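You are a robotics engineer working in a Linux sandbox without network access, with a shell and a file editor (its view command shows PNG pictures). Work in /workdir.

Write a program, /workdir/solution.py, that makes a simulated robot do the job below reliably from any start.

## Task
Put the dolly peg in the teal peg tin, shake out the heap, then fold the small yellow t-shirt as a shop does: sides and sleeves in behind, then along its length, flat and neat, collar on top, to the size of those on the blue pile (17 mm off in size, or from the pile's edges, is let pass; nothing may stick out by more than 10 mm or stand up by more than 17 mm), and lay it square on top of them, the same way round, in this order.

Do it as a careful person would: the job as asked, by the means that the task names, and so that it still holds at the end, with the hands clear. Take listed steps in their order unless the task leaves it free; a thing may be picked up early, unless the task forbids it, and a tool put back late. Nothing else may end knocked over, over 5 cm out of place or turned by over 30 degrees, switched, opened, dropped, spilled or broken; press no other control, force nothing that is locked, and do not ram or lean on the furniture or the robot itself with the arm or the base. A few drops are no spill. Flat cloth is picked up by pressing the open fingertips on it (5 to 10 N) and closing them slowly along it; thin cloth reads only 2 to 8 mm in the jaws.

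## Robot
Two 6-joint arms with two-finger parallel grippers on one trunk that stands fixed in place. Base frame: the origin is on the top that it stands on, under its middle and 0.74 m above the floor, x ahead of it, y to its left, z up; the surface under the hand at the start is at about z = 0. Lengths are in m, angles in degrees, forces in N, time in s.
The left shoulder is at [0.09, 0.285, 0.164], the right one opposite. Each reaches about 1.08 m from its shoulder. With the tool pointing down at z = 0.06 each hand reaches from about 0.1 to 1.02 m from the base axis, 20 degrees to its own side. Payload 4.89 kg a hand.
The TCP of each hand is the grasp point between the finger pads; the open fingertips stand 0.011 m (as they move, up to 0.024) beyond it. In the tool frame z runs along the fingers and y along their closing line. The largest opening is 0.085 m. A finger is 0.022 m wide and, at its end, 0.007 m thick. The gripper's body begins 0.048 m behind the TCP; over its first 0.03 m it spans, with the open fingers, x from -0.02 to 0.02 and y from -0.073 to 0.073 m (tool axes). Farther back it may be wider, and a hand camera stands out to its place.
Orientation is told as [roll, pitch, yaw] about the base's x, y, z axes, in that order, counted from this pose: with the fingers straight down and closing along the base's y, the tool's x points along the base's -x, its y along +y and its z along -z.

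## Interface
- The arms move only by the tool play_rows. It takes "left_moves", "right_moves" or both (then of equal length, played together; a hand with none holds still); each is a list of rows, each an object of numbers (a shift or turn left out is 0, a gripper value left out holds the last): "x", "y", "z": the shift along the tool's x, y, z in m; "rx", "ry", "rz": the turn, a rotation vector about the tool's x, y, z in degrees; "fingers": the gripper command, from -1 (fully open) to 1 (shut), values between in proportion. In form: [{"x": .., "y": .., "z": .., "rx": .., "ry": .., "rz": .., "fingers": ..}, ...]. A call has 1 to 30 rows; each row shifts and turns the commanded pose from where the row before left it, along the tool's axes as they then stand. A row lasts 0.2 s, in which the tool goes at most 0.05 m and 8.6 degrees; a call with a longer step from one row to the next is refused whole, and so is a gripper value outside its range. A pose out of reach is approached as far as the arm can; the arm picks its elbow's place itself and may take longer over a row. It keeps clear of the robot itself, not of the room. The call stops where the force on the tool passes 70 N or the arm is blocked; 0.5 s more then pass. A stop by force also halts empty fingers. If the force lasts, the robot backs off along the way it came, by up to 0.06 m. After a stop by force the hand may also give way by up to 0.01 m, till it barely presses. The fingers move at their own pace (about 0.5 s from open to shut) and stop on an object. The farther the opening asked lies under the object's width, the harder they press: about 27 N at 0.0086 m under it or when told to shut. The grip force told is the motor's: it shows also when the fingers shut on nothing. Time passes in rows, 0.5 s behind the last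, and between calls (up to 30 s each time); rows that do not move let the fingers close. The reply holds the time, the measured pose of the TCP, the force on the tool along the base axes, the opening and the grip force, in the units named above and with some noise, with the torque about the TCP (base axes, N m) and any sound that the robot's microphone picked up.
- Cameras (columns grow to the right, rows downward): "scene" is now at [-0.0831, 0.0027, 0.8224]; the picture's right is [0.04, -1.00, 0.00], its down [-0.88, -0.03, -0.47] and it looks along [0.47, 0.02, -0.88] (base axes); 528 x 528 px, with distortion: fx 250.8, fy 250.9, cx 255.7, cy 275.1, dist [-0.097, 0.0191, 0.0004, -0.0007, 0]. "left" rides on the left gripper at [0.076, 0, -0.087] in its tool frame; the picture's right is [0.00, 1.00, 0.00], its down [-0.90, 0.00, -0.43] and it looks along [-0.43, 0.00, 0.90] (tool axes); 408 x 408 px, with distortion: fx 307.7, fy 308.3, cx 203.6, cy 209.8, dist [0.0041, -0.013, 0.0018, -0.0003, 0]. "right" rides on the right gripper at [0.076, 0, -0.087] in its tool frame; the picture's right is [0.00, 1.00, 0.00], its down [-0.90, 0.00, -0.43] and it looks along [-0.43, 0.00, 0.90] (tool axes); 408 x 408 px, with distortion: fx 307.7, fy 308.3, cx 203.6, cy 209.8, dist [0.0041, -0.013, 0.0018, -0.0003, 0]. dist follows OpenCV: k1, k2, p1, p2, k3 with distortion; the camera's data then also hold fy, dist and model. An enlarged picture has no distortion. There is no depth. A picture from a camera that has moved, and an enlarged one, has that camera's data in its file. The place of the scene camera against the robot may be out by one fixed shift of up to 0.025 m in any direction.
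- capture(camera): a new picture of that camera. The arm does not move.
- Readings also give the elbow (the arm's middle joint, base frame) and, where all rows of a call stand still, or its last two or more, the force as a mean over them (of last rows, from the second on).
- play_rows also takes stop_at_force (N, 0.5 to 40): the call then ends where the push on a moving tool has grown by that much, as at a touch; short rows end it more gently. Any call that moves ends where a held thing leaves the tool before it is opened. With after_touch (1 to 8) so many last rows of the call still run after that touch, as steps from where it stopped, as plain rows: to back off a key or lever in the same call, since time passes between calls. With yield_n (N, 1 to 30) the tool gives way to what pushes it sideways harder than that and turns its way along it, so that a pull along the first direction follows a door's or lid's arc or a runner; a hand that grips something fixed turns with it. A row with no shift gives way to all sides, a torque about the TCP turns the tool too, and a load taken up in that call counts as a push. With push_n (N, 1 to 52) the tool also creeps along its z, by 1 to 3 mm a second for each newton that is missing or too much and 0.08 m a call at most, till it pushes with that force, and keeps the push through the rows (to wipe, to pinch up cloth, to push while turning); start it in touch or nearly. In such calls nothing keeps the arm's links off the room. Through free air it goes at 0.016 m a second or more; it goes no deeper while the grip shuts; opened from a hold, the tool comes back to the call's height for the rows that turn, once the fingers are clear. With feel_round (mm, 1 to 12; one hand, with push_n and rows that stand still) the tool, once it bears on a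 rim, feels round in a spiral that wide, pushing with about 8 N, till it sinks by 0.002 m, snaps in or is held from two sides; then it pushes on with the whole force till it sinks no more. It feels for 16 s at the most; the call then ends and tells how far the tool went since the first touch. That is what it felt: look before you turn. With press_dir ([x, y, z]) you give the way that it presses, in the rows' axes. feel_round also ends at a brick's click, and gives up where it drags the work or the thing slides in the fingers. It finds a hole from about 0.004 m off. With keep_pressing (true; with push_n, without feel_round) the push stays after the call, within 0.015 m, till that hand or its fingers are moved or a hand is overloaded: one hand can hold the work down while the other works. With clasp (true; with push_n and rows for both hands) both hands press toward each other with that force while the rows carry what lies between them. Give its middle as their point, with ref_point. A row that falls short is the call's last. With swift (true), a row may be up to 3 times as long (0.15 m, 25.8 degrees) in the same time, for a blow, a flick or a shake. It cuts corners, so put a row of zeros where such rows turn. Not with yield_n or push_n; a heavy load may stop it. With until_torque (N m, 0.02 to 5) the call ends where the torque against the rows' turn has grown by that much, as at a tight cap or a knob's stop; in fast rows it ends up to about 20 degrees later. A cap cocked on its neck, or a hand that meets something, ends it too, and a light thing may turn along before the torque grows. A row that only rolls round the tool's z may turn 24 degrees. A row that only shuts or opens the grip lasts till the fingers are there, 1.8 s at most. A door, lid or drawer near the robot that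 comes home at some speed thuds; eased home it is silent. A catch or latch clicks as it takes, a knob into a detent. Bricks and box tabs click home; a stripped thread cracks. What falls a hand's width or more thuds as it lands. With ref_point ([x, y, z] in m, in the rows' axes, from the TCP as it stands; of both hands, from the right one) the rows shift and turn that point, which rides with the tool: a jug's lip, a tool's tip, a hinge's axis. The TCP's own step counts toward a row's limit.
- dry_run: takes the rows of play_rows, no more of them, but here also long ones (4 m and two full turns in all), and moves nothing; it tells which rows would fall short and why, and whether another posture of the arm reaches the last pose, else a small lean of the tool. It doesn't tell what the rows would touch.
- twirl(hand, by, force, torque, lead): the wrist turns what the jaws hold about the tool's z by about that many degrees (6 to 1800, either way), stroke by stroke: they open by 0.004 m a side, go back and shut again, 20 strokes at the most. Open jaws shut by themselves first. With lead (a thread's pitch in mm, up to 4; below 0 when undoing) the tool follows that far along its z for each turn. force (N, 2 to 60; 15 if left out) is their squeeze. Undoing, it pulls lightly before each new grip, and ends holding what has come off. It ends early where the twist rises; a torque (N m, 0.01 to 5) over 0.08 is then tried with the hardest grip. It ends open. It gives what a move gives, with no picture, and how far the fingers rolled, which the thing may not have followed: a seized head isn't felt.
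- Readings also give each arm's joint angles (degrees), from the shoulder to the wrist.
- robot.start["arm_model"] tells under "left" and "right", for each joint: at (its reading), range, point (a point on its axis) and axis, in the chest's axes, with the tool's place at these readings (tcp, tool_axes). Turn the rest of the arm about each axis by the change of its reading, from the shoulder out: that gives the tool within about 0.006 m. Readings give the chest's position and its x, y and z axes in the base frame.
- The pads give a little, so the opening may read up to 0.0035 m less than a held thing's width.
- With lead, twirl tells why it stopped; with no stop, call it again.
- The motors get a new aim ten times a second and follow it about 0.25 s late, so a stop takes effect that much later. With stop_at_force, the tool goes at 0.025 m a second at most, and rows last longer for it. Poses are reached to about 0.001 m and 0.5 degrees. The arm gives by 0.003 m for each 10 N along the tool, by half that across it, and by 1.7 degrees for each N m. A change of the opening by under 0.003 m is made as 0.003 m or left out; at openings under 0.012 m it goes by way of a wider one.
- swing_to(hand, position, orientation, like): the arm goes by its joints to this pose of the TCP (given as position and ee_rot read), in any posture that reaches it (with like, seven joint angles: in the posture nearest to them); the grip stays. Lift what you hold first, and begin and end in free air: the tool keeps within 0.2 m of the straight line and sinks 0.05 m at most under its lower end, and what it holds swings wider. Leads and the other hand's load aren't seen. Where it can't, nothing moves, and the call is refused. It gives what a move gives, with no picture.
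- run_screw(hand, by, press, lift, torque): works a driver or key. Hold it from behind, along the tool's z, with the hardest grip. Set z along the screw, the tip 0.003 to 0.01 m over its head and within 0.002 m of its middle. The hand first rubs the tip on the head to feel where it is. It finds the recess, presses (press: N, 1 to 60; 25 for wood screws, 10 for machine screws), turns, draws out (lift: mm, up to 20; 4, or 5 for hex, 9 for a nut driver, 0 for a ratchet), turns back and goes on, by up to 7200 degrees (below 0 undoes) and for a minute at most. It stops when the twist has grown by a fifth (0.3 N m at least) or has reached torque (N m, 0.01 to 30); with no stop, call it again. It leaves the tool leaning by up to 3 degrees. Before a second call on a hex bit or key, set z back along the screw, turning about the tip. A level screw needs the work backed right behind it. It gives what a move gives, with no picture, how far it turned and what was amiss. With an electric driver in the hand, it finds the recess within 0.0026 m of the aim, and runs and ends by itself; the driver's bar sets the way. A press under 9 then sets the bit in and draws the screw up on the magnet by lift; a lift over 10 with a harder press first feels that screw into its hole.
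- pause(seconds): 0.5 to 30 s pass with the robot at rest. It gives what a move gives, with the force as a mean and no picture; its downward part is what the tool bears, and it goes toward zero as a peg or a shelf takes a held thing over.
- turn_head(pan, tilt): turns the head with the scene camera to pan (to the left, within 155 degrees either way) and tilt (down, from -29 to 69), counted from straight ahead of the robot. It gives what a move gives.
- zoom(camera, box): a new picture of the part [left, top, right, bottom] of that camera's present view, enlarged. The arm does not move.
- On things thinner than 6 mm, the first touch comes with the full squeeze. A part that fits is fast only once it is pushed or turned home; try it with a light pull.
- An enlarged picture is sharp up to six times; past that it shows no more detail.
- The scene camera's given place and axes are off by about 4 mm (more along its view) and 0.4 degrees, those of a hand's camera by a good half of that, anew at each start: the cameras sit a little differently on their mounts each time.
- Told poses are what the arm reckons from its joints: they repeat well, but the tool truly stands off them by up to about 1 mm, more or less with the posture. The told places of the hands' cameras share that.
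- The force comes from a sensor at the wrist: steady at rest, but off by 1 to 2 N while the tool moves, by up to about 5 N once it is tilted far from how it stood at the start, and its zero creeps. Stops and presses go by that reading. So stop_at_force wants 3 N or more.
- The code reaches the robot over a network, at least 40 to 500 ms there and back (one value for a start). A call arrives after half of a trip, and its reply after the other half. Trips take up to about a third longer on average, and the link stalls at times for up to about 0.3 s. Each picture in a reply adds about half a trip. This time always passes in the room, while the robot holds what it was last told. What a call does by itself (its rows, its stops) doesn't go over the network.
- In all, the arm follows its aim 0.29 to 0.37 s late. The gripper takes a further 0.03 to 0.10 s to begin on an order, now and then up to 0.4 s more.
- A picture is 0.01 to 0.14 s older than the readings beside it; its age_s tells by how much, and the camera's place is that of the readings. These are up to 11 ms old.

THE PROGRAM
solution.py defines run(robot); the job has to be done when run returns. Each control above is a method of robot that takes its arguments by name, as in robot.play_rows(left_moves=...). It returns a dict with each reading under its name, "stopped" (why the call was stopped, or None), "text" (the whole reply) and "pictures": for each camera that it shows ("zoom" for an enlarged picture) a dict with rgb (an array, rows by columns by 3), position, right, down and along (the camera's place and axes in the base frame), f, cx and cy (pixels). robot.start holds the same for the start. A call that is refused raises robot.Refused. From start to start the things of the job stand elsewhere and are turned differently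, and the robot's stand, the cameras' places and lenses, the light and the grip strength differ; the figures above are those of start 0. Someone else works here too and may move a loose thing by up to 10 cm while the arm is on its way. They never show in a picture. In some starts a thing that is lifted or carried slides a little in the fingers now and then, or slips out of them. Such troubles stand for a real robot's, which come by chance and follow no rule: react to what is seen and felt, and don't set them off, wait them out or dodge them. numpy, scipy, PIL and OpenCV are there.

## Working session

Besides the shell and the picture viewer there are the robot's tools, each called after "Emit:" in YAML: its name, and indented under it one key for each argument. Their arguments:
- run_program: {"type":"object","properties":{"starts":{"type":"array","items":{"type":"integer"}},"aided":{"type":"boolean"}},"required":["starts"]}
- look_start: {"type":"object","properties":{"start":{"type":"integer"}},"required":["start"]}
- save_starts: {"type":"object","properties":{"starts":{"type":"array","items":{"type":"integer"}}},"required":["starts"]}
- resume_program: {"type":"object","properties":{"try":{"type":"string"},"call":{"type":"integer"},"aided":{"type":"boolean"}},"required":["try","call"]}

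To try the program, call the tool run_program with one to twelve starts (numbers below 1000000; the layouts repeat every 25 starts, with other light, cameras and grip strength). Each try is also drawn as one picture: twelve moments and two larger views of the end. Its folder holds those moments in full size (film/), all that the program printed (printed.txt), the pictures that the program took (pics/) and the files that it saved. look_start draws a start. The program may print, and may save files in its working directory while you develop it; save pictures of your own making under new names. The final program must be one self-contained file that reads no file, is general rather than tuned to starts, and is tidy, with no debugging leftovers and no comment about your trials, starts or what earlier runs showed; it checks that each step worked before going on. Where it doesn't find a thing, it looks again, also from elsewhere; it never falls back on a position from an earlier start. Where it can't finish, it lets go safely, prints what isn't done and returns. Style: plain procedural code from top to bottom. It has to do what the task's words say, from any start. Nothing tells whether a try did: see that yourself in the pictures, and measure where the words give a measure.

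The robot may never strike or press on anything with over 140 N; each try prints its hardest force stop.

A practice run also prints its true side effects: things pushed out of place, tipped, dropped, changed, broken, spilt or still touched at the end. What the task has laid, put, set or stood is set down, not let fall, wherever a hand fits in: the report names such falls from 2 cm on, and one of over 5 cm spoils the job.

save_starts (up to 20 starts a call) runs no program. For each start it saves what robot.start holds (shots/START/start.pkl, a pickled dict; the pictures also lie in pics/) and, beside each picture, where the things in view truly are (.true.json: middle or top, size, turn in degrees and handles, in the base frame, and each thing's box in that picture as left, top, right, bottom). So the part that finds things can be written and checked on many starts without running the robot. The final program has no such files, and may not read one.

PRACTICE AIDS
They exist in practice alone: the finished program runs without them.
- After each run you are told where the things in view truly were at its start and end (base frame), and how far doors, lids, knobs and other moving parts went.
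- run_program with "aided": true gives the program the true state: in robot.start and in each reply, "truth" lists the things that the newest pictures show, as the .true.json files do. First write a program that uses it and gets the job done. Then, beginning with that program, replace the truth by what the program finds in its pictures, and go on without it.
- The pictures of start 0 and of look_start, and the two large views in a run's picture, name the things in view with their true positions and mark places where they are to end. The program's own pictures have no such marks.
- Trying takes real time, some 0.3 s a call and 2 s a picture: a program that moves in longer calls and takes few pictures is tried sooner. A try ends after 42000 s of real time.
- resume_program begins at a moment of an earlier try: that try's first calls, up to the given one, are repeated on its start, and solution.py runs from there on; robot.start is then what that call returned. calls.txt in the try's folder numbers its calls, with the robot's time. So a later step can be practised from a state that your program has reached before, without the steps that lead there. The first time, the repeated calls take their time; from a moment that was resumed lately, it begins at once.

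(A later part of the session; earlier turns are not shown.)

```bash
cd /workdir && sed -n 1,520p final.py
```

```text
"""Puts the dolly peg in its tin, then shakes out the yellow t-shirt, folds it and lays it on the blue pile.

The shirt is either lifted by a taut line between the two hands and trailed out again, or folded over where it lies:

1. The heap is shaken out, and the shirt is spread until it lies open, front up.
2. It is lifted along one fold, so that this side drops behind, and is laid front down.
3. The other side is folded in, and the hem is folded up.
4. It is lifted by its shoulders and trailed onto the pile, which turns its collar up, and is patted flat.

Each step is checked with the hands' cameras. Where one has gone wrong, the shirt is opened out and folded anew.
Lengths are in m and angles in degrees, in the base frame.
"""

import itertools

import cv2
import numpy as np
from scipy import ndimage, spatial
from scipy.spatial.transform import Rotation

# The last reply, the stance that each hand was last sent to, the turn of each camera on its mount,
# and the map of the free room on the table.
NOW = {}


class Trouble(Exception):
    """A step did not go as planned."""


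# ---------------------------------------------------------------- plane geometry

def unit(v):
    return np.asarray(v, float) / max(np.linalg.norm(v), 1e-9)


def heading(degrees):
    return np.array([np.cos(np.radians(degrees)), np.sin(np.radians(degrees))])


def bearing(v):
    return float(np.degrees(np.arctan2(v[1], v[0])))


def wrapped(degrees):
    return (degrees + 180) % 360 - 180


def frame_of(pose):
    """The axes of a pose (x, y, direction): u runs across the thing and v against that direction.

    The pose of a shirt is the place between the tips of its collar and the direction from its hem to its collar."""
    return np.array([heading(pose[2] - 90), -heading(pose[2])])


def on_table(pose, uv):
    return np.asarray(pose[:2]) + np.asarray(uv, float) @ frame_of(pose)


def on_thing(pose, xy):
    return (np.asarray(xy, float) - pose[:2]) @ frame_of(pose).T


# ---------------------------------------------------------------- moving the hands

HANDS = ('left', 'right')
SIDE = {'left': 1, 'right': -1}
ARM_BASE = {'left': np.array([0.06, 0.42]), 'right': np.array([0.06, -0.42])}
ARM_OFFSET = 0.127      # from the plane of the arm to its base's axis
WRIST = 0.265           # from the fingertips to the wrist
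TIP = 0.023             # from the TCP to the ends of the nearly shut fingers
OPEN = 0.085
BROKEN_OFF = 'the call was broken off'


def stance(xy, z, yaw, width, lean=(0.0, 0.0)):
    """Place of the fingertips [:3], yaw [3], lean toward where the fingers point [4:6] and opening [6]."""
    return np.array([xy[0], xy[1], z, yaw, lean[0], lean[1], width], float)


def varied(s, xy=None, z=None, yaw=None, width=None, lean=None):
    """The stance with some of its parts replaced."""
    return stance(s[:2] if xy is None else xy, s[2] if z is None else z, s[3] if yaw is None else yaw,
                  s[6] if width is None else width, s[4:6] if lean is None else lean)


def tool_axes(s):
    turn = Rotation.from_rotvec([s[5], -s[4], 0], degrees=True) * Rotation.from_euler('z', s[3], degrees=True)
    return turn.as_matrix() * [-1, 1, -1]


def stance_of(tip, axes, width):
    lean = np.degrees(np.arccos(np.clip(-axes[2, 2], -1, 1))) * unit(axes[:2, 2])
    upright = Rotation.from_rotvec([-lean[1], lean[0], 0], degrees=True).as_matrix() @ axes
    return stance(tip, tip[2], bearing(-upright[:2, 0]), width, lean)


def leaning(xy, z, yaw, pitch, roll, width):
    """Stance whose tool is pitched about its closing line and then rolled about the level line through the jaws."""
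    axes = Rotation.from_euler('ZXY', [yaw, roll, pitch], degrees=True).as_matrix() * [-1, 1, -1]
    return stance_of(np.r_[xy, z], axes, width)


def heard(reply):
    """Notes the readings of a reply and hands it on."""
    if 'left_position' in reply:
        NOW['reply'] = reply
    return reply


def opening(hand):
    return NOW['reply'][hand + '_grip_width']


def standing(hand):
    """The hand's stance now; the orientation last asked for is kept where the reading agrees with it."""
    reply, aim = NOW['reply'], NOW['aim'].get(hand)
    axes = Rotation.from_euler('xyz', reply[hand + '_ee_rot'], degrees=True).as_matrix() * [-1, 1, -1]
    s = stance_of(reply[hand + '_position'] + TIP * axes[:, 2], axes, opening(hand))
    if aim is not None:
        s[6] = aim[6]
        if not reply.get('stopped') and abs(wrapped(aim[3] - s[3])) + np.linalg.norm(aim[4:6] - s[4:6]) < 2:
            s[3:6] = aim[3:6]
    return s


def arm_heading(hand, s):
    """The direction of the arm's plane when its hand is at the stance."""
    wrist = s[:2] - WRIST * tool_axes(s)[:2, 2] - ARM_BASE[hand]
    return bearing(wrist) + SIDE[hand] * np.degrees(np.arcsin(min(ARM_OFFSET / np.linalg.norm(wrist), 1)))


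def wrist_roll(hand, s):
    return wrapped(s[3] - arm_heading(hand, s))


def easy_yaw(hand, xy, yaw):
    """That yaw or its opposite, whichever rolls the wrist less."""
    return yaw if abs(wrist_roll(hand, stance(xy, 0, yaw, 0))) <= 90 else yaw + 180


def fingers(width):
    """The gripper command for an opening."""
    return float(np.clip(1 - 2 * width / OPEN, -1, 1))


def row_between(a, b):
    """Shift and turn from one stance to another, in the tool's axes."""
    before, after = tool_axes(a), tool_axes(b)
    shift = before.T @ (b[:3] - a[:3] - TIP * (after[:, 2] - before[:, 2]))
    return np.r_[shift, Rotation.from_matrix(before.T @ after).as_rotvec(degrees=True)]


def rows_between(a, b, count):
    return np.array([row_between(a + (b - a) * k / count, a + (b - a) * (k + 1) / count) for k in range(count)])


def as_row(numbers):
    return dict(zip(('x', 'y', 'z', 'rx', 'ry', 'rz'), np.round(numbers, 6).tolist()))


def rows_along(ways, step, turn):
    """Rows of at most that step and turn that take the hands along their ways (lists of stances) together."""
    rows = {hand: [] for hand in ways}
    last = {hand: standing(hand) for hand in ways}
    for index in range(max(len(way) for way in ways.values())):
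        legs, count = {}, 1
        for hand, way in ways.items():
            a, b = last[hand].copy(), way[min(index, len(way) - 1)].copy()
            a[3], b[3] = (arm_heading(hand, s) + wrist_roll(hand, s) for s in (a, b))
            quarters = np.linalg.norm(rows_between(a, b, 4).reshape(4, 2, 3), axis=2)
            count = max(count, int(np.ceil(4 * (quarters / [step, turn]).max())))
            legs[hand], last[hand] = (a, b), b
        for hand, (a, b) in legs.items():
            rows[hand] += [as_row(numbers) for numbers in rows_between(a, b, count)]
            if abs(b[6] - a[6]) > 0.0005:
                rows[hand][-count]['fingers'] = fingers(b[6])
    return rows


def play(robot, rows, **options):
    try:
        return heard(robot.play_rows(**{hand + '_moves': r for hand, r in rows.items()}, **options))
    except robot.Refused:
        return heard(dict(robot.pause(seconds=0.5), stopped=BROKEN_OFF))


def rest_of(ways, stopped):
    """What is left of the ways after a call that was broken off or fell just short of a stance on them, else None."""
    hand = max(ways, key=lambda h: np.ptp(ways[h], axis=0)[:3].max())
    gaps = np.linalg.norm((ways[hand] - standing(hand))[:, :3], axis=1)
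    nearest = np.nonzero(gaps == gaps.min())[0]
    if stopped == BROKEN_OFF:
        return {hand: way[nearest[0]:] for hand, way in ways.items()}
    if not stopped and gaps.min() < 0.025 and nearest[-1] + 1 < len(gaps):
        return {hand: way[nearest[-1] + 1:] for hand, way in ways.items()}
    return None


def move(robot, ways, step=0.048, turn=8.2, resumes=3, **options):
    """Takes the hands along their ways and makes sure that they arrived, unless they stop at a touch as asked."""
    rows = rows_along(ways, step, turn)
    for first in range(0, max(len(r) for r in rows.values()), 30):
        reply = play(robot, {hand: r[first:first + 30] for hand, r in rows.items()}, **options)
        if reply['stopped'] or 'out of reach' in reply['text']:
            for hand in ways:
                NOW['aim'].pop(hand, None)
            if 'stop_at_force' in options and 'as was asked' in (reply['stopped'] or ''):
                return
            rest = rest_of(ways, reply['stopped'])
            if not rest or not resumes:
                raise Trouble(reply['stopped'] or 'a pose was out of reach')
            move(robot, rest, step, turn, resumes - 1, **options)
            return
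    for hand, way in ways.items():
        NOW['aim'][hand] = way[-1].copy()
        if np.linalg.norm(standing(hand)[:3] - way[-1][:3]) > 0.02:
            raise Trouble('the %s hand did not get where it was sent' % hand)


def in_reach(robot, ways):
    rows = rows_along(ways, 0.3, 60)
    return 'every row is in reach' in robot.dry_run(**{hand + '_moves': r for hand, r in rows.items()})['text']


def over(hand, goal, clear=0.08):
    """A way through free air: up, across and down to the goal."""
    start = standing(hand)
    return [varied(start, z=max(start[2], clear)), varied(goal, z=max(goal[2], clear)), goal]


def travel(robot, goals, clear=0.08):
    """Brings hands to their goals; one that has no goal gets out of the way."""
    parked = {hand: stance((0.42, 0.48 * SIDE[hand]), 0.25, 0, OPEN) for hand in HANDS}
    move(robot, {hand: over(hand, goals.get(hand, parked[hand]), clear) for hand in HANDS})


# ---------------------------------------------------------------- seeing

# Pictures are redrawn as maps of the table.
CELL = 0.0015
MAP_ORIGIN = np.array([-0.12, -0.75])
MAP_SHAPE = (680, 950)
CAMERA_PLACE = np.array([0.076, 0, -0.087 - TIP])       # from the fingertips, in the tool's axes
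CAMERA_AXES = ('right', 'down', 'along')


def project(pic, points):
    """The pixels at which a picture shows the points."""
    d = np.asarray(points, np.float32) - np.asarray(pic['position'], np.float32)
    x, y, depth = (d @ np.asarray(pic[name], np.float32) for name in CAMERA_AXES)
    x, y = x / np.maximum(depth, 1e-3), y / np.maximum(depth, 1e-3)
    if pic.get('dist') is not None:
        k1, k2, p1, p2, k3 = map(float, pic['dist'])
        r2 = np.minimum(x * x + y * y, 2.5)
        s = 1 + r2 * (k1 + r2 * (k2 + r2 * k3))
        x, y = x * s + 2 * p1 * x * y + p2 * (r2 + 2 * x * x), y * s + p1 * (r2 + 2 * y * y) + 2 * p2 * x * y
    return np.stack([pic['cx'] + pic['f'] * x, pic['cy'] + pic.get('fy', pic['f']) * y], -1).astype(np.float32)


def sampled(image, pixels):
    return cv2.remap(np.ascontiguousarray(image), pixels[..., 0], pixels[..., 1], cv2.INTER_LINEAR)


def at_height(xy, z):
    return np.dstack([xy, np.full(xy.shape[:2], z)])


def to_cell(xy):
    return (np.asarray(xy, float) - MAP_ORIGIN) / CELL


def to_xy(cell):
    return MAP_ORIGIN + CELL * np.asarray(cell, float)


def value_at(image, xy):
    cells = np.clip(np.round(to_cell(xy)).astype(int), 0, np.array(MAP_SHAPE) - 1)
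    return image[cells[..., 0], cells[..., 1]]


def top_view(pic, z=0.003):
    """The picture redrawn as a map of the plane at that height."""
    xy = to_xy(np.stack(np.mgrid[0:MAP_SHAPE[0]:5, 0:MAP_SHAPE[1]:5] + 2.0, -1))
    pixels = cv2.resize(project(pic, at_height(xy, z)), MAP_SHAPE[::-1], interpolation=cv2.INTER_LINEAR)
    return sampled(pic['rgb'], pixels)


def table_white(view):
    """The colour of the bare table in this light."""
    pixels = view[::4, ::4].reshape(-1, 3).astype(np.float32)
    pixels = pixels[pixels.min(1) > 0.72 * pixels.max(1)]
    if not len(pixels):
        raise Trouble('the table is not in the picture')
    return np.median(pixels[pixels.sum(1) > 0.6 * np.percentile(pixels.sum(1), 95)], 0)


def ratios(view, white=None):
    """Blue to green, green to red and brightness, all 1 on the bare table."""
    white = table_white(view) if white is None else white
    c = (cv2.GaussianBlur(view.astype(np.float32), (0, 0), 0.7) + 3) / (white + 3)
    return c[..., 2] / c[..., 1], c[..., 1] / c[..., 0], c[..., 1]


def largest(mask):
    labels, count = ndimage.label(mask)
    return labels == 1 + np.argmax(np.bincount(labels.ravel())[1:]) if count else mask


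def grown(mask, cells):
    return cv2.dilate(mask.astype(np.uint8), cv2.getStructuringElement(cv2.MORPH_ELLIPSE, (2 * cells + 1,) * 2)) > 0


def area(mask):
    return mask.sum() * CELL ** 2


def patches(mask, least):
    """The places of the cells of each patch of the mask that has at least that area."""
    labels, _ = ndimage.label(mask)
    areas = np.bincount(labels.ravel())[1:] * CELL ** 2
    return [to_xy(np.argwhere(labels == 1 + k)) for k in np.nonzero(areas > least)[0]]


def distances_to(*masks):
    """Maps of the distance to each of the masks; below zero inside them."""
    return CELL * np.dstack([ndimage.distance_transform_edt(~m) - ndimage.distance_transform_edt(m) for m in masks])


def shirt_mask(view, white=None):
    """The largest yellow patch on the table."""
    bg, gr, light = ratios(view, white)
    core = (bg < 0.58) & (gr > 0.66) & (gr < 1.05) & (light > 0.3)
    core[int(to_cell((0.8, 0))[0]):] = False
    core = largest(ndimage.binary_opening(core, iterations=2))
    return ndimage.binary_fill_holes(ndimage.binary_propagation(core, mask=core | (bg < 0.68) & grown(core, 3)))


def pile_mask(view, white=None):
    """The largest blue patch."""
    bg, gr, _ = ratios(view, white)
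    return ndimage.binary_fill_holes(largest(ndimage.binary_opening((bg > 1.17) & (gr > 1.2), iterations=2)))


def free_room(pic, mask):
    """Maps of the distance to the nearest thing other than the mask's and to the end of the table in view."""
    view = top_view(pic)
    bg, gr, light = ratios(view)
    bare = (np.abs(bg - 1) < 0.15) & (np.abs(gr - 1) < 0.1) & (light > 0.45)
    bare = largest(ndimage.binary_closing(bare | grown(mask, 6), iterations=2))
    across = bare.sum(1)
    beyond = ndimage.binary_opening(view.max(2) == 0, iterations=2)
    beyond[np.argmax(across) + np.argmax(across[np.argmax(across):] < 0.6 * across.max()):] = True
    labels, _ = ndimage.label(~bare & ~grown(beyond, 12))
    things = (labels > 0) & (np.bincount(labels.ravel())[labels] * CELL ** 2 > 0.002)
    scale = 1 + 0.02 / pic['position'][2]       # their tops stand nearer to the camera than they seem to
    things |= ndimage.affine_transform(things, [scale, scale], (1 - scale) * to_cell(pic['position'][:2]), order=0)
    return distances_to(things, beyond)


def outline(mask):
    if area(mask) < 0.002:
        raise Trouble('what was looked for is not in the picture')
    contours, _ = cv2.findContours(mask.astype(np.uint8), cv2.RETR_EXTERNAL, cv2.CHAIN_APPROX_NONE)
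    return to_xy(max(contours, key=cv2.contourArea)[:, 0, ::-1])


def rim(points, step=0.003):
    """A shape: evenly spaced points of a closed line, and their outward normals."""
    closed = np.vstack([points, points[:1]])
    along = np.r_[0, np.cumsum(np.linalg.norm(np.diff(closed, axis=0), axis=1))]
    p = np.stack([np.interp(np.arange(0, along[-1], step), along, closed[:, k]) for k in (0, 1)], 1)
    if np.sum(p[:, 0] * np.roll(p[:, 1], -1) - p[:, 1] * np.roll(p[:, 0], -1)) < 0:
        p = p[::-1]
    t = np.roll(p, -2, 0) - np.roll(p, 2, 0)
    t /= np.maximum(np.linalg.norm(t, axis=1, keepdims=True), 1e-9)
    return p, np.stack([t[:, 1], -t[:, 0]], 1)


def joined(half, other):
    """The shape made of one half and the mirror image of another."""
    return rim(np.vstack([half, np.array(other)[::-1] * [-1, 1]]))


def settle_pose(shape, edge, pose):
    """Draws the shape onto the seen edge; gives the pose and how well each of its points lies."""
    (points, normals), (seen, seen_normals) = shape, edge
    tree = spatial.cKDTree(np.c_[seen, 0.02 * seen_normals])
    pose = np.array(pose, float)
    for reach in (0.015, 0.01, 0.007, 0.005, 0.005):
        x, normal = on_table(pose, points), normals @ frame_of(pose)
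        gap, j = tree.query(np.c_[x, 0.02 * normal])
        weight = np.exp(-0.25 * (gap / (reach + 0.003)) ** 2) * (gap < 3 * reach + 0.005)
        arm = x - x.mean(0)
        a = np.c_[normal, arm[:, 0] * normal[:, 1] - arm[:, 1] * normal[:, 0]] * weight[:, None]
        b = np.sum((seen[j] - x) * normal, 1) * weight
        dx, dy, turn = np.linalg.solve(a.T @ a + np.diag([0.1, 0.1, 0.002]), a.T @ b)
        arm = pose[:2] - x.mean(0)
        pose += [dx - turn * arm[1], dy + turn * arm[0], np.degrees(turn)]
    gap, _ = tree.query(np.c_[on_table(pose, points), 0.02 * normals @ frame_of(pose)])
    return pose, np.exp(-0.5 * (gap / 0.009) ** 2)


def find_pose(shape, edge, worth):
    """Best lie of the shape on the seen edge, which may show only a part of it; its points count by their worth."""
    (points, normals), (seen, seen_normals) = shape, edge
    found = []
    for angle in range(0, 360, 6):
        frame = frame_of((0, 0, angle))
        i, j = np.nonzero((normals[::2] @ frame) @ seen_normals[::2].T > 0.93)
        cells = np.round((seen[::2][j] - (points[::2] @ frame)[i] - seen.mean(0)) / 0.008).astype(int) + 100
        votes = np.bincount(np.clip(cells, 0, 199) @ [200, 1], worth[::2][i], 40000).reshape(200, 200)
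        votes = cv2.GaussianBlur(votes.astype(np.float32), (0, 0), 1.0)
        best = np.unravel_index(np.argmax(votes), votes.shape)
        found.append((votes[best], np.r_[seen.mean(0) + (np.array(best) - 100) * 0.008, angle]))
    fits = [settle_pose(shape, edge, pose) for _, pose in sorted(found, key=lambda f: -f[0])[:12]]
    return max(fits, key=lambda fit: fit[1] @ worth)


def relief(pics, xy, base):
    """Heights of those places over the base, where two pictures taken side by side show the same weave; else 0."""
    greys = [np.log(pic['rgb'][..., :2].sum(2, dtype=np.float32) + 10) for pic in pics]
    weaves = [ndimage.gaussian_filter(grey, 1) - ndimage.gaussian_filter(grey, (1, 5)) for grey in greys]
    weaves = [np.clip(weave, -0.015, 0.015) for weave in weaves]
    levels, match = np.arange(-0.004, 0.07, 0.001), []
    for z in levels:
        a, b = (sampled(weave, project(pic, at_height(xy, base + z))) for weave, pic in zip(weaves, pics))
        ab, aa, bb = (cv2.GaussianBlur(product, (0, 0), 2) for product in (a * b, a * a, b * b))
        match.append(cv2.GaussianBlur(ab / np.sqrt(aa * bb + 1e-12), (0, 0), 2.5))
    return np.where(np.max(match, 0) > 0.6, levels[np.argmax(match, 0)], 0)


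def viewpoint(xy, height, slant=0.0, reverse=False):
    """Stance whose camera, at that height, sees the place clear of the fingers, slanting away from the robot."""
    s = stance((0, 0), 0, 180 * reverse, OPEN, (slant + (15.0 if reverse else -15.0), 0))
    s[:3] = [xy[0] - height * np.tan(np.radians(slant)), xy[1], height] - tool_axes(s) @ CAMERA_PLACE
    return s


def true_mount(camera, pic, seen, truly):
    """Notes the turn of the camera on its mount that explains why a point was seen elsewhere than it is."""
    axes = np.array([pic[name] for name in CAMERA_AXES])
    rays = [axes @ unit(np.r_[xy, 0] - pic['position']) for xy in (truly, seen)]
    NOW['mount'][camera] = Rotation.from_rotvec(np.cross(*rays)).as_matrix() @ NOW['mount'].get(camera, np.eye(3))


def trued(pic, camera):
    """The picture with its camera's axes put right."""
    axes = NOW['mount'].get(camera, np.eye(3)) @ np.array([pic[name] for name in CAMERA_AXES])
    return dict(pic, **dict(zip(CAMERA_AXES, axes)))


def picture(robot, camera):
    return trued(heard(robot.capture(camera=camera))['pictures'][camera], camera)


def close_up(robot, camera, pic, point, size):
    """Enlarged picture of a square of that size round the point."""
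    half = min(0.5 * size * pic['f'] / np.linalg.norm(np.asarray(point) - pic['position']), len(pic['rgb']) / 2)
    middle = np.clip(project(pic, point), half, len(pic['rgb']) - half)
    box = [int(v) for v in np.r_[middle - half, middle + half]]
    return trued(heard(robot.zoom(camera=camera, box=box))['pictures']['zoom'], camera)


def look_at(robot, hand, xy, size, z, shift=0.0, reverse=False):
    """Enlarged picture of a square of that size from nearly straight above, and the table's colour there."""
    height = min(size + 0.1, 0.62)
    slant = max(0, np.degrees(np.arctan((xy[0] - 0.25 - 0.3 * (0.95 - height)) / height)))
    travel(robot, {hand: viewpoint(xy + [0, shift], height, slant, reverse)})
    pic = picture(robot, hand)
    return close_up(robot, hand, pic, np.r_[xy, z], size), table_white(top_view(pic))


def clearance(s):
    """How far the fingers and the camera are from the other things on the table, where low enough to meet them."""
    jaws = [(x, y * (s[6] / 2 + out), -back) for x in (-0.011, 0.011) for y in (-1, 1)
            for out, back in ((0.007, 0), (0.02, 0.04), (0.03, 0.06))]
    camera = [(0.105, y, -0.085) for y in (-0.025, 0.025)]
    spots = s[:3] + np.array(jaws + camera) @ tool_axes(s).T
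    room = np.where(spots[:, 2] > 0.048, 1, value_at(NOW['room'], spots[:, :2])[:, 0])
    return room.min() if spots[-2:, 2].min() > 0.008 else -1


# ---------------------------------------------------------------- the peg

PILE_TOP = 0.042
PEG_LENGTH, PEG_WIDTH = 0.099, 0.016
TIN_SIZE, TIN_HEIGHT = np.array([0.075, 0.135]), 0.04
TIN = rim(TIN_SIZE / 2 * [(1, 1), (-1, 1), (-1, -1), (1, -1)])
PEG_VIEWS = (((0.06, -0.13), 0.4, -10), ((0.08, -0.06), 0.42, -22), ((0.06, -0.2), 0.4, -10), ((0.2, -0.2), 0.55, 0))


def wood_patches(pic, z, brightness, least):
    bg, gr, light = ratios(top_view(pic, z))
    wood = ndimage.binary_opening((bg < 0.87) & (bg > 0.5) & (gr < 1.0) & (light > brightness))
    return patches(ndimage.binary_closing(wood, iterations=2), least)


def teal_places(pic):
    bg, gr, light = ratios(top_view(pic, 0.7 * TIN_HEIGHT))
    teal = ndimage.binary_opening((gr > 1.4) & (bg < 1.12) & (bg > 0.75) & (light > 0.05), iterations=2)
    return np.vstack(patches(teal, 0.0004) + [np.zeros((0, 2))])


def find_peg(pic, z):
    """Middle and direction of the peg, if it lies at that height; else None."""
    for brightness in (0.4, 0.55, 0.7):
        for points in wood_patches(pic, z, brightness, 0.0007):
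            middle, size, angle = cv2.minAreaRect(points.astype(np.float32))
            miss = np.sort(size) + CELL - [PEG_WIDTH, PEG_LENGTH]
            if np.abs(miss).max() < 0.01 and len(points) * CELL ** 2 > 0.65 * size[0] * size[1]:
                return np.r_[middle, z], angle + 90 * (size[1] > size[0])
    return None


def find_tin(pic):
    """Pose of the tin: its middle and the direction of its length that points to the robot's left; or None."""
    teal = teal_places(pic)
    if len(teal) * CELL ** 2 < 0.004:
        return None
    hull = cv2.convexHull(teal.astype(np.float32))[:, 0].astype(float)
```

```bash
cd /workdir && sed -n 520,960p final.py
```

```text
    hull = cv2.convexHull(teal.astype(np.float32))[:, 0].astype(float)
    pose, good = find_pose(TIN, rim(hull), np.ones(len(TIN[0])))
    return np.r_[pose[:2], pose[2] % 180] if good.mean() > 0.5 else None


def share_within(tin, points, margin):
    """The share of the points that lie within the tin's outline."""
    return (np.abs(on_thing(tin, points)) < TIN_SIZE / 2 + margin).all(1).mean() if len(points) else 0


def look_for_peg(robot):
    """The tin and the peg, or no peg if it lies in the tin; the room beside the tin and the pile is noted."""
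    for view in PEG_VIEWS:
        travel(robot, {'right': viewpoint(*view)})
        pic = picture(robot, 'right')
        tin = find_tin(pic)
        if tin is None:
            continue
        if any(share_within(tin, points, 0) > 0.95 for points in wood_patches(pic, 0.012, 0.15, 0.0005)):
            return tin, None
        things = (np.abs(on_thing(tin, to_xy(np.stack(np.indices(MAP_SHAPE), -1)))) < TIN_SIZE / 2).all(2)
        pile, peg = pile_mask(top_view(pic, 0.033)), find_peg(pic, PILE_TOP + PEG_WIDTH / 2)
        if not peg or not value_at(pile, peg[0][:2]):
            things, peg = things | pile, find_peg(pic, PEG_WIDTH / 2)
        if peg:
            NOW['room'] = distances_to(things)
            return tin, peg
    raise Trouble('the peg or its tin is nowhere to be seen')


def carried(grip, rest):
    """The peg's way: up, out from the mast and the table's edge, and round."""
    out = varied(grip, [max(grip[0], rest[0]) + 0.04, (grip[1] + rest[1]) / 2], 0.11, width=0)
    return [varied(grip, z=0.1, width=0), out, varied(rest, z=0.1, width=0)]


def grips_along(peg, pitch, offset):
    """Stances that hold the peg level, so far from its middle; the hand leans along it, clear of the robot."""
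    middle, angle = peg
    along = angle + 180 * (heading(angle) @ [1, -0.3] < 0)
    return [leaning(middle[:2] + offset * heading(yaw), middle[2] - 0.003 + 0.0002 * abs(roll), yaw, pitch, roll, 0.036)
            for yaw in (along, along + 180) for roll in (0, 10, -10, 18)]


def plan_for_peg(robot, peg, tin):
    """Stances that hold the peg where it lies and in the tin, and how far from its middle; None if there is no room."""
    for pitch, offset in ((22, 0.012), (22, 0.02), (10, 0.02), (0, 0.022), (32, 0.026)):
        rests = [leaning(tin[:2] + offset * heading(yaw), 0.009, yaw, pitch, roll, 0)
                 for yaw in (tin[2], tin[2] + 180) for roll in (0, 10, -10, 18)]
        for grip in grips_along(peg, pitch, offset):
            grip = grip if clearance(grip) > 0.007 else varied(grip, width=0.027)
            if clearance(grip) > 0.004 and in_reach(robot, {'right': [varied(grip, z=0.11), grip]}):
                for rest in rests:
                    if in_reach(robot, {'right': carried(grip, rest) + [rest]}):
                        return grip, rest, offset
    return None


def plan_for_drag(robot, peg):
    """A stance on top of the peg, and a shift away from the tin, the pile, the mast and the table's edge."""
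    body = peg[0][:2] + np.linspace(-0.5, 0.5, 7)[:, None] * PEG_LENGTH * heading(peg[1])
    shifts = 0.035 * heading(np.arange(0, 360, 20)).T
    later = body + np.multiply.outer((0.5, 1), shifts)[:, :, None]
    gaps = [value_at(NOW['room'], later)[..., 0], np.linalg.norm(later, axis=3) - 0.04, later[..., 0] + 0.08]
    room = np.min(gaps, (0, 3)).sum(0)
    for pitch, offset in ((22, 0.004), (10, 0.01), (28, 0.022), (38, 0.032), (48, 0.036)):
        for grip in grips_along(peg, pitch, offset):
            on = varied(grip, z=grip[2] + 0.014, width=0)
            way = [varied(on, z=0.1), on]
            if clearance(on) > -0.002 and in_reach(robot, {'right': way}):
                for shift in shifts[np.argsort(-room)[:4]]:
                    if in_reach(robot, {'right': way + [varied(s, s[:2] + shift) for s in way[::-1]]}):
                        return on, shift
    raise Trouble('the hand cannot reach the peg')


def drag(robot, on, shift):
    """Feels for what lies under the stance and, if it is at that height, presses on it and draws it along."""
    travel(robot, {'right': varied(on, z=on[2] + 0.03)}, 0.11)
    move(robot, {'right': [varied(on, z=on[2] - 0.006)]}, stop_at_force=3)
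    start = standing('right')
    if NOW['reply']['stopped'] and start[2] < on[2] + 0.009:
        down = tool_axes(start).T @ [0, 0, -1]
        move(robot, {'right': [varied(start, start[:2] + shift)]}, step=0.005,
             push_n=4, press_dir=down.tolist(), stop_at_force=15)
    move(robot, {'right': [varied(standing('right'), z=0.1)]})


def holds_peg():
    return NOW['reply']['right_finger_force'] > 5 and 0.005 < opening('right') < PEG_WIDTH + 0.006


def take_peg(robot, peg, grip):
    """Grips the peg, if it still lies there when the hand is over it and nothing is in the fingers' way."""
    travel(robot, {'right': varied(grip, z=grip[2] + 0.1)})
    again = find_peg(picture(robot, 'right'), peg[0][2])
    if not again or np.linalg.norm(again[0] - peg[0]) > 0.01 or abs(wrapped(2 * (again[1] - peg[1]))) > 12:
        raise Trouble('the peg is no longer where it was seen')
    grip = varied(grip, grip[:2] + again[0][:2] - peg[0][:2])
    move(robot, {'right': [varied(grip, z=max(grip[2], TIN_HEIGHT) + 0.01)]})
    move(robot, {'right': [grip]}, stop_at_force=5)
    if standing('right')[2] < grip[2] + 0.005:
        move(robot, {'right': [varied(standing('right'), width=0)]})
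    if not holds_peg():
        raise Trouble('the peg is not in the fingers')


def allow_for_slide(pic, rest, offset):
    """The stance shifted by as much as the end of the peg shows it to have slid in the fingers."""
    hand = standing('right')
    line = np.r_[hand[:2], bearing(-np.cross(tool_axes(hand)[:, 1], [0, 0, -1]))]
    uv = on_thing(line, np.vstack(wood_patches(pic, hand[2] + 0.003, 0.15, 0.00004) + [np.zeros((0, 2))]))
    reach = uv[np.abs(uv[:, 0]) < 0.009, 1]
    slide = reach.max() - PEG_LENGTH / 2 - offset if len(reach) else 0
    return varied(rest, rest[:2] + np.clip(slide, -0.06, 0.025) * heading(line[2]))


def set_peg_down(robot, rest, anyway):
    """Lowers the peg till it is there or touches something, and lets it go if it is there."""
    move(robot, {'right': [varied(rest, z=0.07, width=0)]})
    move(robot, {'right': [varied(rest, width=0)]}, stop_at_force=3)
    free = varied(standing('right'), width=0.028)
    if anyway or free[2] < rest[2] + 0.015:
        move(robot, {'right': [free, free, varied(free, z=0.11)]}, step=0.025)


def carry_peg(robot, tin, grip, rest, offset):
    """Lays the held peg in the tin; where the tin has gone or the peg does not go in, it is laid back."""
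    move(robot, {'right': carried(grip, rest)}, step=0.03)
    pic = picture(robot, 'right')
    if share_within(tin, teal_places(pic), 0.012) > 0.93:
        set_peg_down(robot, allow_for_slide(pic, rest, offset), anyway=False)
    if holds_peg():
        move(robot, {'right': [varied(standing('right'), z=0.1)] + carried(grip, rest)[1::-1]}, step=0.03)
        set_peg_down(robot, allow_for_slide(picture(robot, 'right'), grip, offset), anyway=True)


def put_peg_away(robot):
    """Works on the peg till it is seen in the tin; one that the fingers cannot get round is drawn clear first."""
    for _ in range(10):
        tin, peg = look_for_peg(robot)
        if not peg:
            return
        try:
            plan = plan_for_peg(robot, peg, tin)
            if plan:
                take_peg(robot, peg, plan[0])
                carry_peg(robot, tin, *plan)
            else:
                drag(robot, *plan_for_drag(robot, peg))
        except (Trouble, robot.Refused) as trouble:
            print('Putting the peg away: %s.' % trouble)
            if holds_peg():
                set_peg_down(robot, varied(standing('right'), z=0.006), anyway=True)
    raise Trouble('the peg is not in the tin')


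# ---------------------------------------------------------------- seeing the shirt

# Half of the shirt's outline as (u, v): neck, collar, shoulder, sleeve, armpit and hem; and its shapes as it is folded.
LENGTH, HALF_BODY = 0.428, 0.153
FOLDED_WIDTH, FOLDED_LENGTH = 0.189, 0.229
HALF_SHIRT = [(0.012, 0.012), (0.033, 0.008), (0.052, 0.0), (0.064, 0.013), (0.133, 0.045), (0.19, 0.08),
              (0.243, 0.12), (0.19, 0.195), (HALF_BODY, 0.183), (HALF_BODY, LENGTH)]
SHOULDER = np.array(HALF_SHIRT[4])
HALF_STRIP = HALF_SHIRT[:4] + [(FOLDED_WIDTH / 2, 0.027), (FOLDED_WIDTH / 2, LENGTH)]
HALF_PACKET = HALF_STRIP[:5] + [(FOLDED_WIDTH / 2, FOLDED_LENGTH)]
SHIRT, STRIP, PACKET = (joined(half, half) for half in (HALF_SHIRT, HALF_STRIP, HALF_PACKET))
FOLDED_ONCE = {1: joined(HALF_STRIP, HALF_SHIRT), -1: joined(HALF_SHIRT, HALF_STRIP)}

OVERVIEW = (0.445, 0.0), 0.63, 18
HEAP_VIEWS = (('left', (0.2, 0.17)), ('left', (0.42, 0)), ('right', (0.25, -0.25)), ('right', (0.45, -0.4)),
              ('left', (0.4, 0.35)))
PILE_VIEWS = ((0.22, -0.21), (0.3, -0.35), (0.3, -0.05))


def find_heap(robot):
    """The place where the shirt is widest."""
    for hand, xy in HEAP_VIEWS:
        travel(robot, {hand: viewpoint(xy, 0.52, 8)})
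        mask = shirt_mask(top_view(picture(robot, hand), 0.03))
        if area(mask) > 0.008:
            depth = ndimage.distance_transform_edt(mask)
            cells = np.argwhere(depth > 0.6 * depth.max())
            return to_xy(cells[np.argmin(np.linalg.norm(cells - cells.mean(0), axis=1))])
    raise Trouble('the shirt is nowhere to be seen')


def survey(robot, others=None):
    """Picture of the work place from above, with the shirt's mask; the room round it is noted."""
    travel(robot, {'left': viewpoint(*OVERVIEW), **(others or {})})
    pic = picture(robot, 'left')
    mask = shirt_mask(top_view(pic))
    NOW['room'] = free_room(pic, mask)
    return pic, mask


def true_camera(robot, pic, mask):
    """Sees the shirt from the same place with the camera upside down: half of the difference is the mount's error."""
    seen = to_xy(np.argwhere(mask)).mean(0)
    move(robot, {'left': [viewpoint(*OVERVIEW, reverse=True)]})
    middle = (seen + to_xy(np.argwhere(shirt_mask(top_view(picture(robot, 'left'))))).mean(0)) / 2
    if np.linalg.norm(middle - seen) < 0.012:
        true_mount('left', pic, seen, middle)


def fitted(shape, mask):
    """Pose of a shirt's shape on the mask, how well each of its points lies and how well all of it does."""
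    u, v = np.abs(shape[0]).T
    worth = np.where(v < 0.21, np.where((u < 0.075) & (v < 0.1), 2.0, 1.0), 0.45)
    pose, good = find_pose(shape, rim(outline(mask)), worth)
    return pose, good, good @ worth / worth.sum()


def parts(good, side):
    """How well the parts of the open shirt's outline lie, with those of one side."""
    u, v = SHIRT[0].T * [[side], [1]]
    where = {'neck': (np.abs(u) < 0.07) & (v < 0.03),
             'shoulder': (u > 0.07) & (u < 0.135) & (v < 0.06),
             'sleeve': u > 0.16,
             'flank': (u > 0.15) & (v > 0.2) & (v < 0.42),
             'hem': (v > 0.425) & (u > 0)}
    return {name: float(good[points].mean()) for name, points in where.items()}


def misfit(shape, pose, mask):
    """The widest gap between the shirt's outline and the shape's."""
    gaps = spatial.distance.cdist(on_thing(pose, outline(mask)), shape[0])
    return max(gaps.min(0).max(), gaps.min(1).max())


def edges_of(pose, mask, levels, axis=1):
    """Least and greatest u of the cloth at each level of v; with axis 0 the other way round."""
    uv = on_thing(pose, outline(mask))
    found = [uv[np.abs(uv[:, axis] - level) < 0.004, 1 - axis] for level in levels]
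    if not all(len(crossing) for crossing in found):
        raise Trouble('a part of the shirt is not where it should be')
    return np.array([(crossing.min(), crossing.max()) for crossing in found])


def corners_of(mask):
    return cv2.approxPolyDP(cv2.convexHull(outline(mask).astype(np.float32)), 0.012, True)[:, 0].astype(float)


def hem_corner(pose, mask, side):
    edge = outline(mask)
    return edge[np.argmax(on_thing(pose, edge) @ [side, 1])]


def spot_within(mask, corner):
    """A place to pinch just inside a corner of the cloth."""
    points = to_xy(np.argwhere(mask))
    return corner + 0.018 * unit(points[np.linalg.norm(points - corner, axis=1) < 0.035].mean(0) - corner)


def farthest(points, others):
    """The one of the points that lies farthest from the others and leaves room for the fingers."""
    gaps = np.min([np.linalg.norm(points - other, axis=1) for other in others], 0)
    return points[np.argmax(gaps - (value_at(NOW['room'], points) < [0.045, 0.025]).any(1))]


def side_to_take(pose, good, score, mask):
    """The side whose shoulder and hem's corner both lie free, or 0; the collar has to lie toward the left hand."""
    found = [(0, 0)]
    for side in (1, -1):
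        fit, corner = parts(good, side), on_thing(pose, hem_corner(pose, mask, side)) * [side, 1]
        known = score > 0.42 or score > 0.36 and fit['neck'] > 0.4
        if known and -15 < wrapped(pose[2]) < 165 and 0.04 < corner[0] < 0.22 and 0.3 < corner[1] < 0.47:
            found.append((fit['shoulder'] + fit['sleeve'], side))
    return max(found)[1]


def front_shows(robot, pic, pose):
    """Whether the seam of a deep neckline runs below the back of the collar; arcs are tried on a map in mm."""
    zoom = close_up(robot, 'left', pic, np.r_[on_table(pose, (0, 0.04)), 0], 0.2)
    uv = np.stack(np.mgrid[-90:90, 0:110], -1) / 1000
    shade = np.log(sampled(zoom['rgb'], project(zoom, at_height(on_table(pose, uv), 0.004)))[..., :2].sum(2) + 10.0)
    uu, mixed, vv = (ndimage.gaussian_filter(shade - shade.mean(), 1.3, order) for order in ((2, 0), (1, 1), (0, 2)))
    grain = np.median(np.abs(uu[40:140, 35:]) + np.abs(vv[40:140, 35:]))
    shift, half, depth, skew = (a.reshape(-1, 1) for a in np.mgrid[-8:9:2, 45:66:3, 30:90:1.5, -12:13:4])
    t = np.linspace(-0.85, 0.85, 60)
    drop = (1 - t ** 2) ** 0.7
    u, v = 90 + shift + half * t + skew * drop, 14 + depth * drop
    du, dv = np.gradient(u, axis=1), np.gradient(v, axis=1)
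    i, j = np.round(u).astype(int), np.round(v).astype(int)
    dark = (uu[i, j] * dv ** 2 - 2 * mixed[i, j] * du * dv + vv[i, j] * du ** 2) / (du ** 2 + dv ** 2) / grain
    return np.clip(dark, -1, 5).reshape(-1, 3, 20).mean(2).min(1).max() > 1.2


def examine(robot, shape, pose, z):
    """Looks closely at the cloth that should lie as the shape, about so high; gives its pose and its mask."""
    points = on_table(pose, shape[0])
    zoom, white = look_at(robot, 'left', (points.max(0) + points.min(0)) / 2, np.ptp(points, axis=0).max() + 0.09, z)
    mask = shirt_mask(top_view(zoom, z), white)
    found = fitted(shape, mask)[0]
    if abs(wrapped(found[2] - pose[2])) > 30:
        found = settle_pose(shape, rim(outline(mask)), pose)[0]
    return found, mask


def find_pile(robot):
    """Pose of the top shirt of the pile: the mean of two views with the camera either way up."""
    for xy in PILE_VIEWS:
        travel(robot, {'right': viewpoint(xy, 0.48)})
        mask = pile_mask(top_view(picture(robot, 'right'), 0.033))
        if area(mask) < 0.02:
            continue
        fits = []
        for reverse in (True, False):
            zoom, white = look_at(robot, 'right', outline(mask).mean(0), 0.32, 0.033, reverse=reverse)
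            fits.append(fitted(PACKET, pile_mask(top_view(zoom, 0.033), white)))
        first, second = fits[0][0], fits[1][0]
        change = np.r_[second[:2] - first[:2], wrapped(second[2] - first[2])]
        if min(fit[2] for fit in fits) > 0.6 and (np.abs(change) < [0.015, 0.015, 5]).all():
            pose = first + change / 2
            true_mount('right', zoom, *(on_table(p, (0, FOLDED_LENGTH / 2)) for p in (second, pose)))
            return np.r_[pose[:2], wrapped(pose[2])]
    raise Trouble('the blue pile is nowhere to be seen')


def bulges(pics, mask):
    """How far the shirt on the pile stands over its usual height at most, and the places that do, highest first."""
    box = ndimage.find_objects(mask.astype(int))[0]
    xy = to_xy(np.stack(np.mgrid[box], -1))
    heights = np.where(ndimage.binary_erosion(mask, iterations=4)[box], relief(pics, xy, PILE_TOP), 0)
    rise = ndimage.grey_opening(heights, 8) - np.median(heights[heights > 0])
    highest, spots = rise.max(), []
    rise[~ndimage.binary_erosion(mask, iterations=9)[box]] = 0
    while rise.max() > 0.007 and len(spots) < 6:
        spots.append(xy.reshape(-1, 2)[np.argmax(rise)])
        rise[np.linalg.norm(xy - spots[-1], axis=2) < 0.04] = 0
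    return highest, spots


def inspect_pile(robot, pile):
    """How far the shirt's four edges lie outside the pile's, how far it stands up, and where it bulges."""
    middle, z = on_table(pile, (0, FOLDED_LENGTH / 2)), PILE_TOP + 0.016
    (zoom, white), (other, _) = (look_at(robot, 'right', middle, 0.34, z, shift) for shift in (0, -0.1))
    view = top_view(zoom, z)
    mask = shirt_mask(view, white)
    if misfit(PACKET, pile, mask) > 0.035 or area(pile_mask(view, white)) > 0.008:
        raise Trouble('the shirt does not lie square on the pile')
    uv = on_thing(pile, outline(mask))
    edges = np.r_[[-FOLDED_WIDTH / 2, 0] - uv.min(0), uv.max(0) - [FOLDED_WIDTH / 2, FOLDED_LENGTH]]
    return edges, *bulges([zoom, other], mask)


# ---------------------------------------------------------------- holding cloth

ONE_PLY, TWO_PLIES, MANY_PLIES = 0.0012, 0.0027, 0.0045     # what the jaws read at least when they hold as much
EVENLY = np.zeros(2)                                        # a pinch in which both fingers move
MIDDLE = np.array([0.47, 0.0])                              # of the free part of the table


def holds(hand):
    return opening(hand) > ONE_PLY


def check_hold(*hands):
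    if not all(holds(hand) for hand in hands):
        raise Trouble('the cloth is not in the fingers')


def slide_of(s, still):
    """How far the hand goes along its closing line as it shuts, so that the finger on that side stands still."""
    return 0.5 * s[6] * np.round(tool_axes(s)[:2, 1] @ still)


def poised(s, still, thickness):
    """The open hand just over the cloth, before a pinch that is to end at the stance."""
    line, start = tool_axes(s)[:, 1], s.copy()
    start[:3] += [0, 0, max(thickness, (s[6] + 0.007) * abs(line[2])) + 0.005] - slide_of(s, still) * line
    return start


def pinch_rows(hand, s, still, thickness, curl):
    """Rows that bring the open hand down on the cloth and close it slowly, while it leans over by the curl."""
    miss = tool_axes(s).T @ (poised(s, still, thickness) - standing(hand))[:3] + [0, 0, 0.005]
    slide = float(slide_of(s, still) / 4)
    closing = row_between(s, varied(s, lean=s[4:6] + curl / 3 * still)) + [0, slide, 0, 0, 0, 0]
    rows = [dict(zip('xyz', miss.tolist())), {'z': 0.0}, {'z': 0.0}, {'z': 0.0}, {'y': slide}]
    rows += [dict(as_row(closing), fingers=fingers(s[6] * part)) for part in (0.75, 0.5, 0.25)]
    return rows + [{'fingers': 1.0}]


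def pinch(robot, grips, others=None, thickness=0.003, least=ONE_PLY, curl=0):
    """Presses the open fingertips on the cloth and closes them along it, till each hand has at least so much of it.

    A grip is a stance and a direction: the finger on that side stays on the stance's place and the other one
    comes to it, so that the cloth on that side is not pulled along."""
    travel(robot, {**(others or {}), **{hand: poised(*grip, thickness) for hand, grip in grips.items()}})
    for _ in range(3):
        rows = {hand: pinch_rows(hand, *grip, thickness, curl) for hand, grip in grips.items()}
        stopped = play(robot, rows, push_n=7)['stopped']
        shut = {hand: varied(s, width=0) for hand, (s, _) in grips.items()}
        NOW['aim'].update(shut)
        move(robot, {hand: [varied(s, z=s[2] + 0.012)] for hand, s in shut.items()})
        grips = {hand: (varied(s, s[:2] + 0.004 * still, width=s[6] + 0.008), still)
                 for hand, (s, still) in grips.items() if stopped or opening(hand) < least}
        if not grips:
            return
        starts = {hand: poised(*grip, thickness) for hand, grip in grips.items()}
        move(robot, {hand: [varied(standing(hand), z=s[2] - 0.004, width=0.02), varied(s, z=s[2] - 0.004), s]
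                     for hand, s in starts.items()})
    raise Trouble('the fingers do not get hold of the cloth')


def stroked(way, onward, length=0.036):
    """The way, and then: the fingers open, stroke the cloth that they held out flat, and rise."""
    last = varied(way[-1], width=0.03)
    away = varied(last, last[:2] + length * onward, last[2] + 0.001, lean=last[4:6] - onward * (onward @ last[4:6]))
    return way + [last, last, away, varied(away, z=away[2] + 0.04)]


def put_down(robot, ways, step):
    """Follows ways that end with open fingers, and makes sure that the cloth was held until they opened."""
    held = sum(s[6] == 0 for s in ways['left'])
    move(robot, {hand: way[:held] for hand, way in ways.items()}, step=step)
    check_hold(*HANDS)
    move(robot, {hand: way[held:] for hand, way in ways.items()}, step=0.025)


def let_go(robot):
    """Lowers what the hands hold, from up high onto the free part of the table, and opens them."""
    heard(robot.pause(seconds=0.5))
    shut = {hand: varied(standing(hand), width=0) for hand in HANDS if opening(hand) < 0.02}
    if not shut:
        return
    middle = np.mean([s[:3] for s in shut.values()], 0)
    shift = (MIDDLE - middle[:2]) * (middle[2] > 0.1)
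    try:
        move(robot, {hand: [varied(s, s[:2] + shift)] for hand, s in shut.items()})
        move(robot, {hand: [varied(s, s[:2] + shift, min(s[2], 0.025))] for hand, s in shut.items()}, stop_at_force=5)
    except Trouble as trouble:
        print('While letting go: %s.' % trouble)
    play(robot, {hand: [{'fingers': fingers(0.05)}] for hand in shut})
    NOW['aim'].clear()


def bar(middle, z, line, lean=(0.0, 0.0), splay=0.0):
    """The taut line between the hands: its middle, height and direction to the left hand, and how the hands lean.
```

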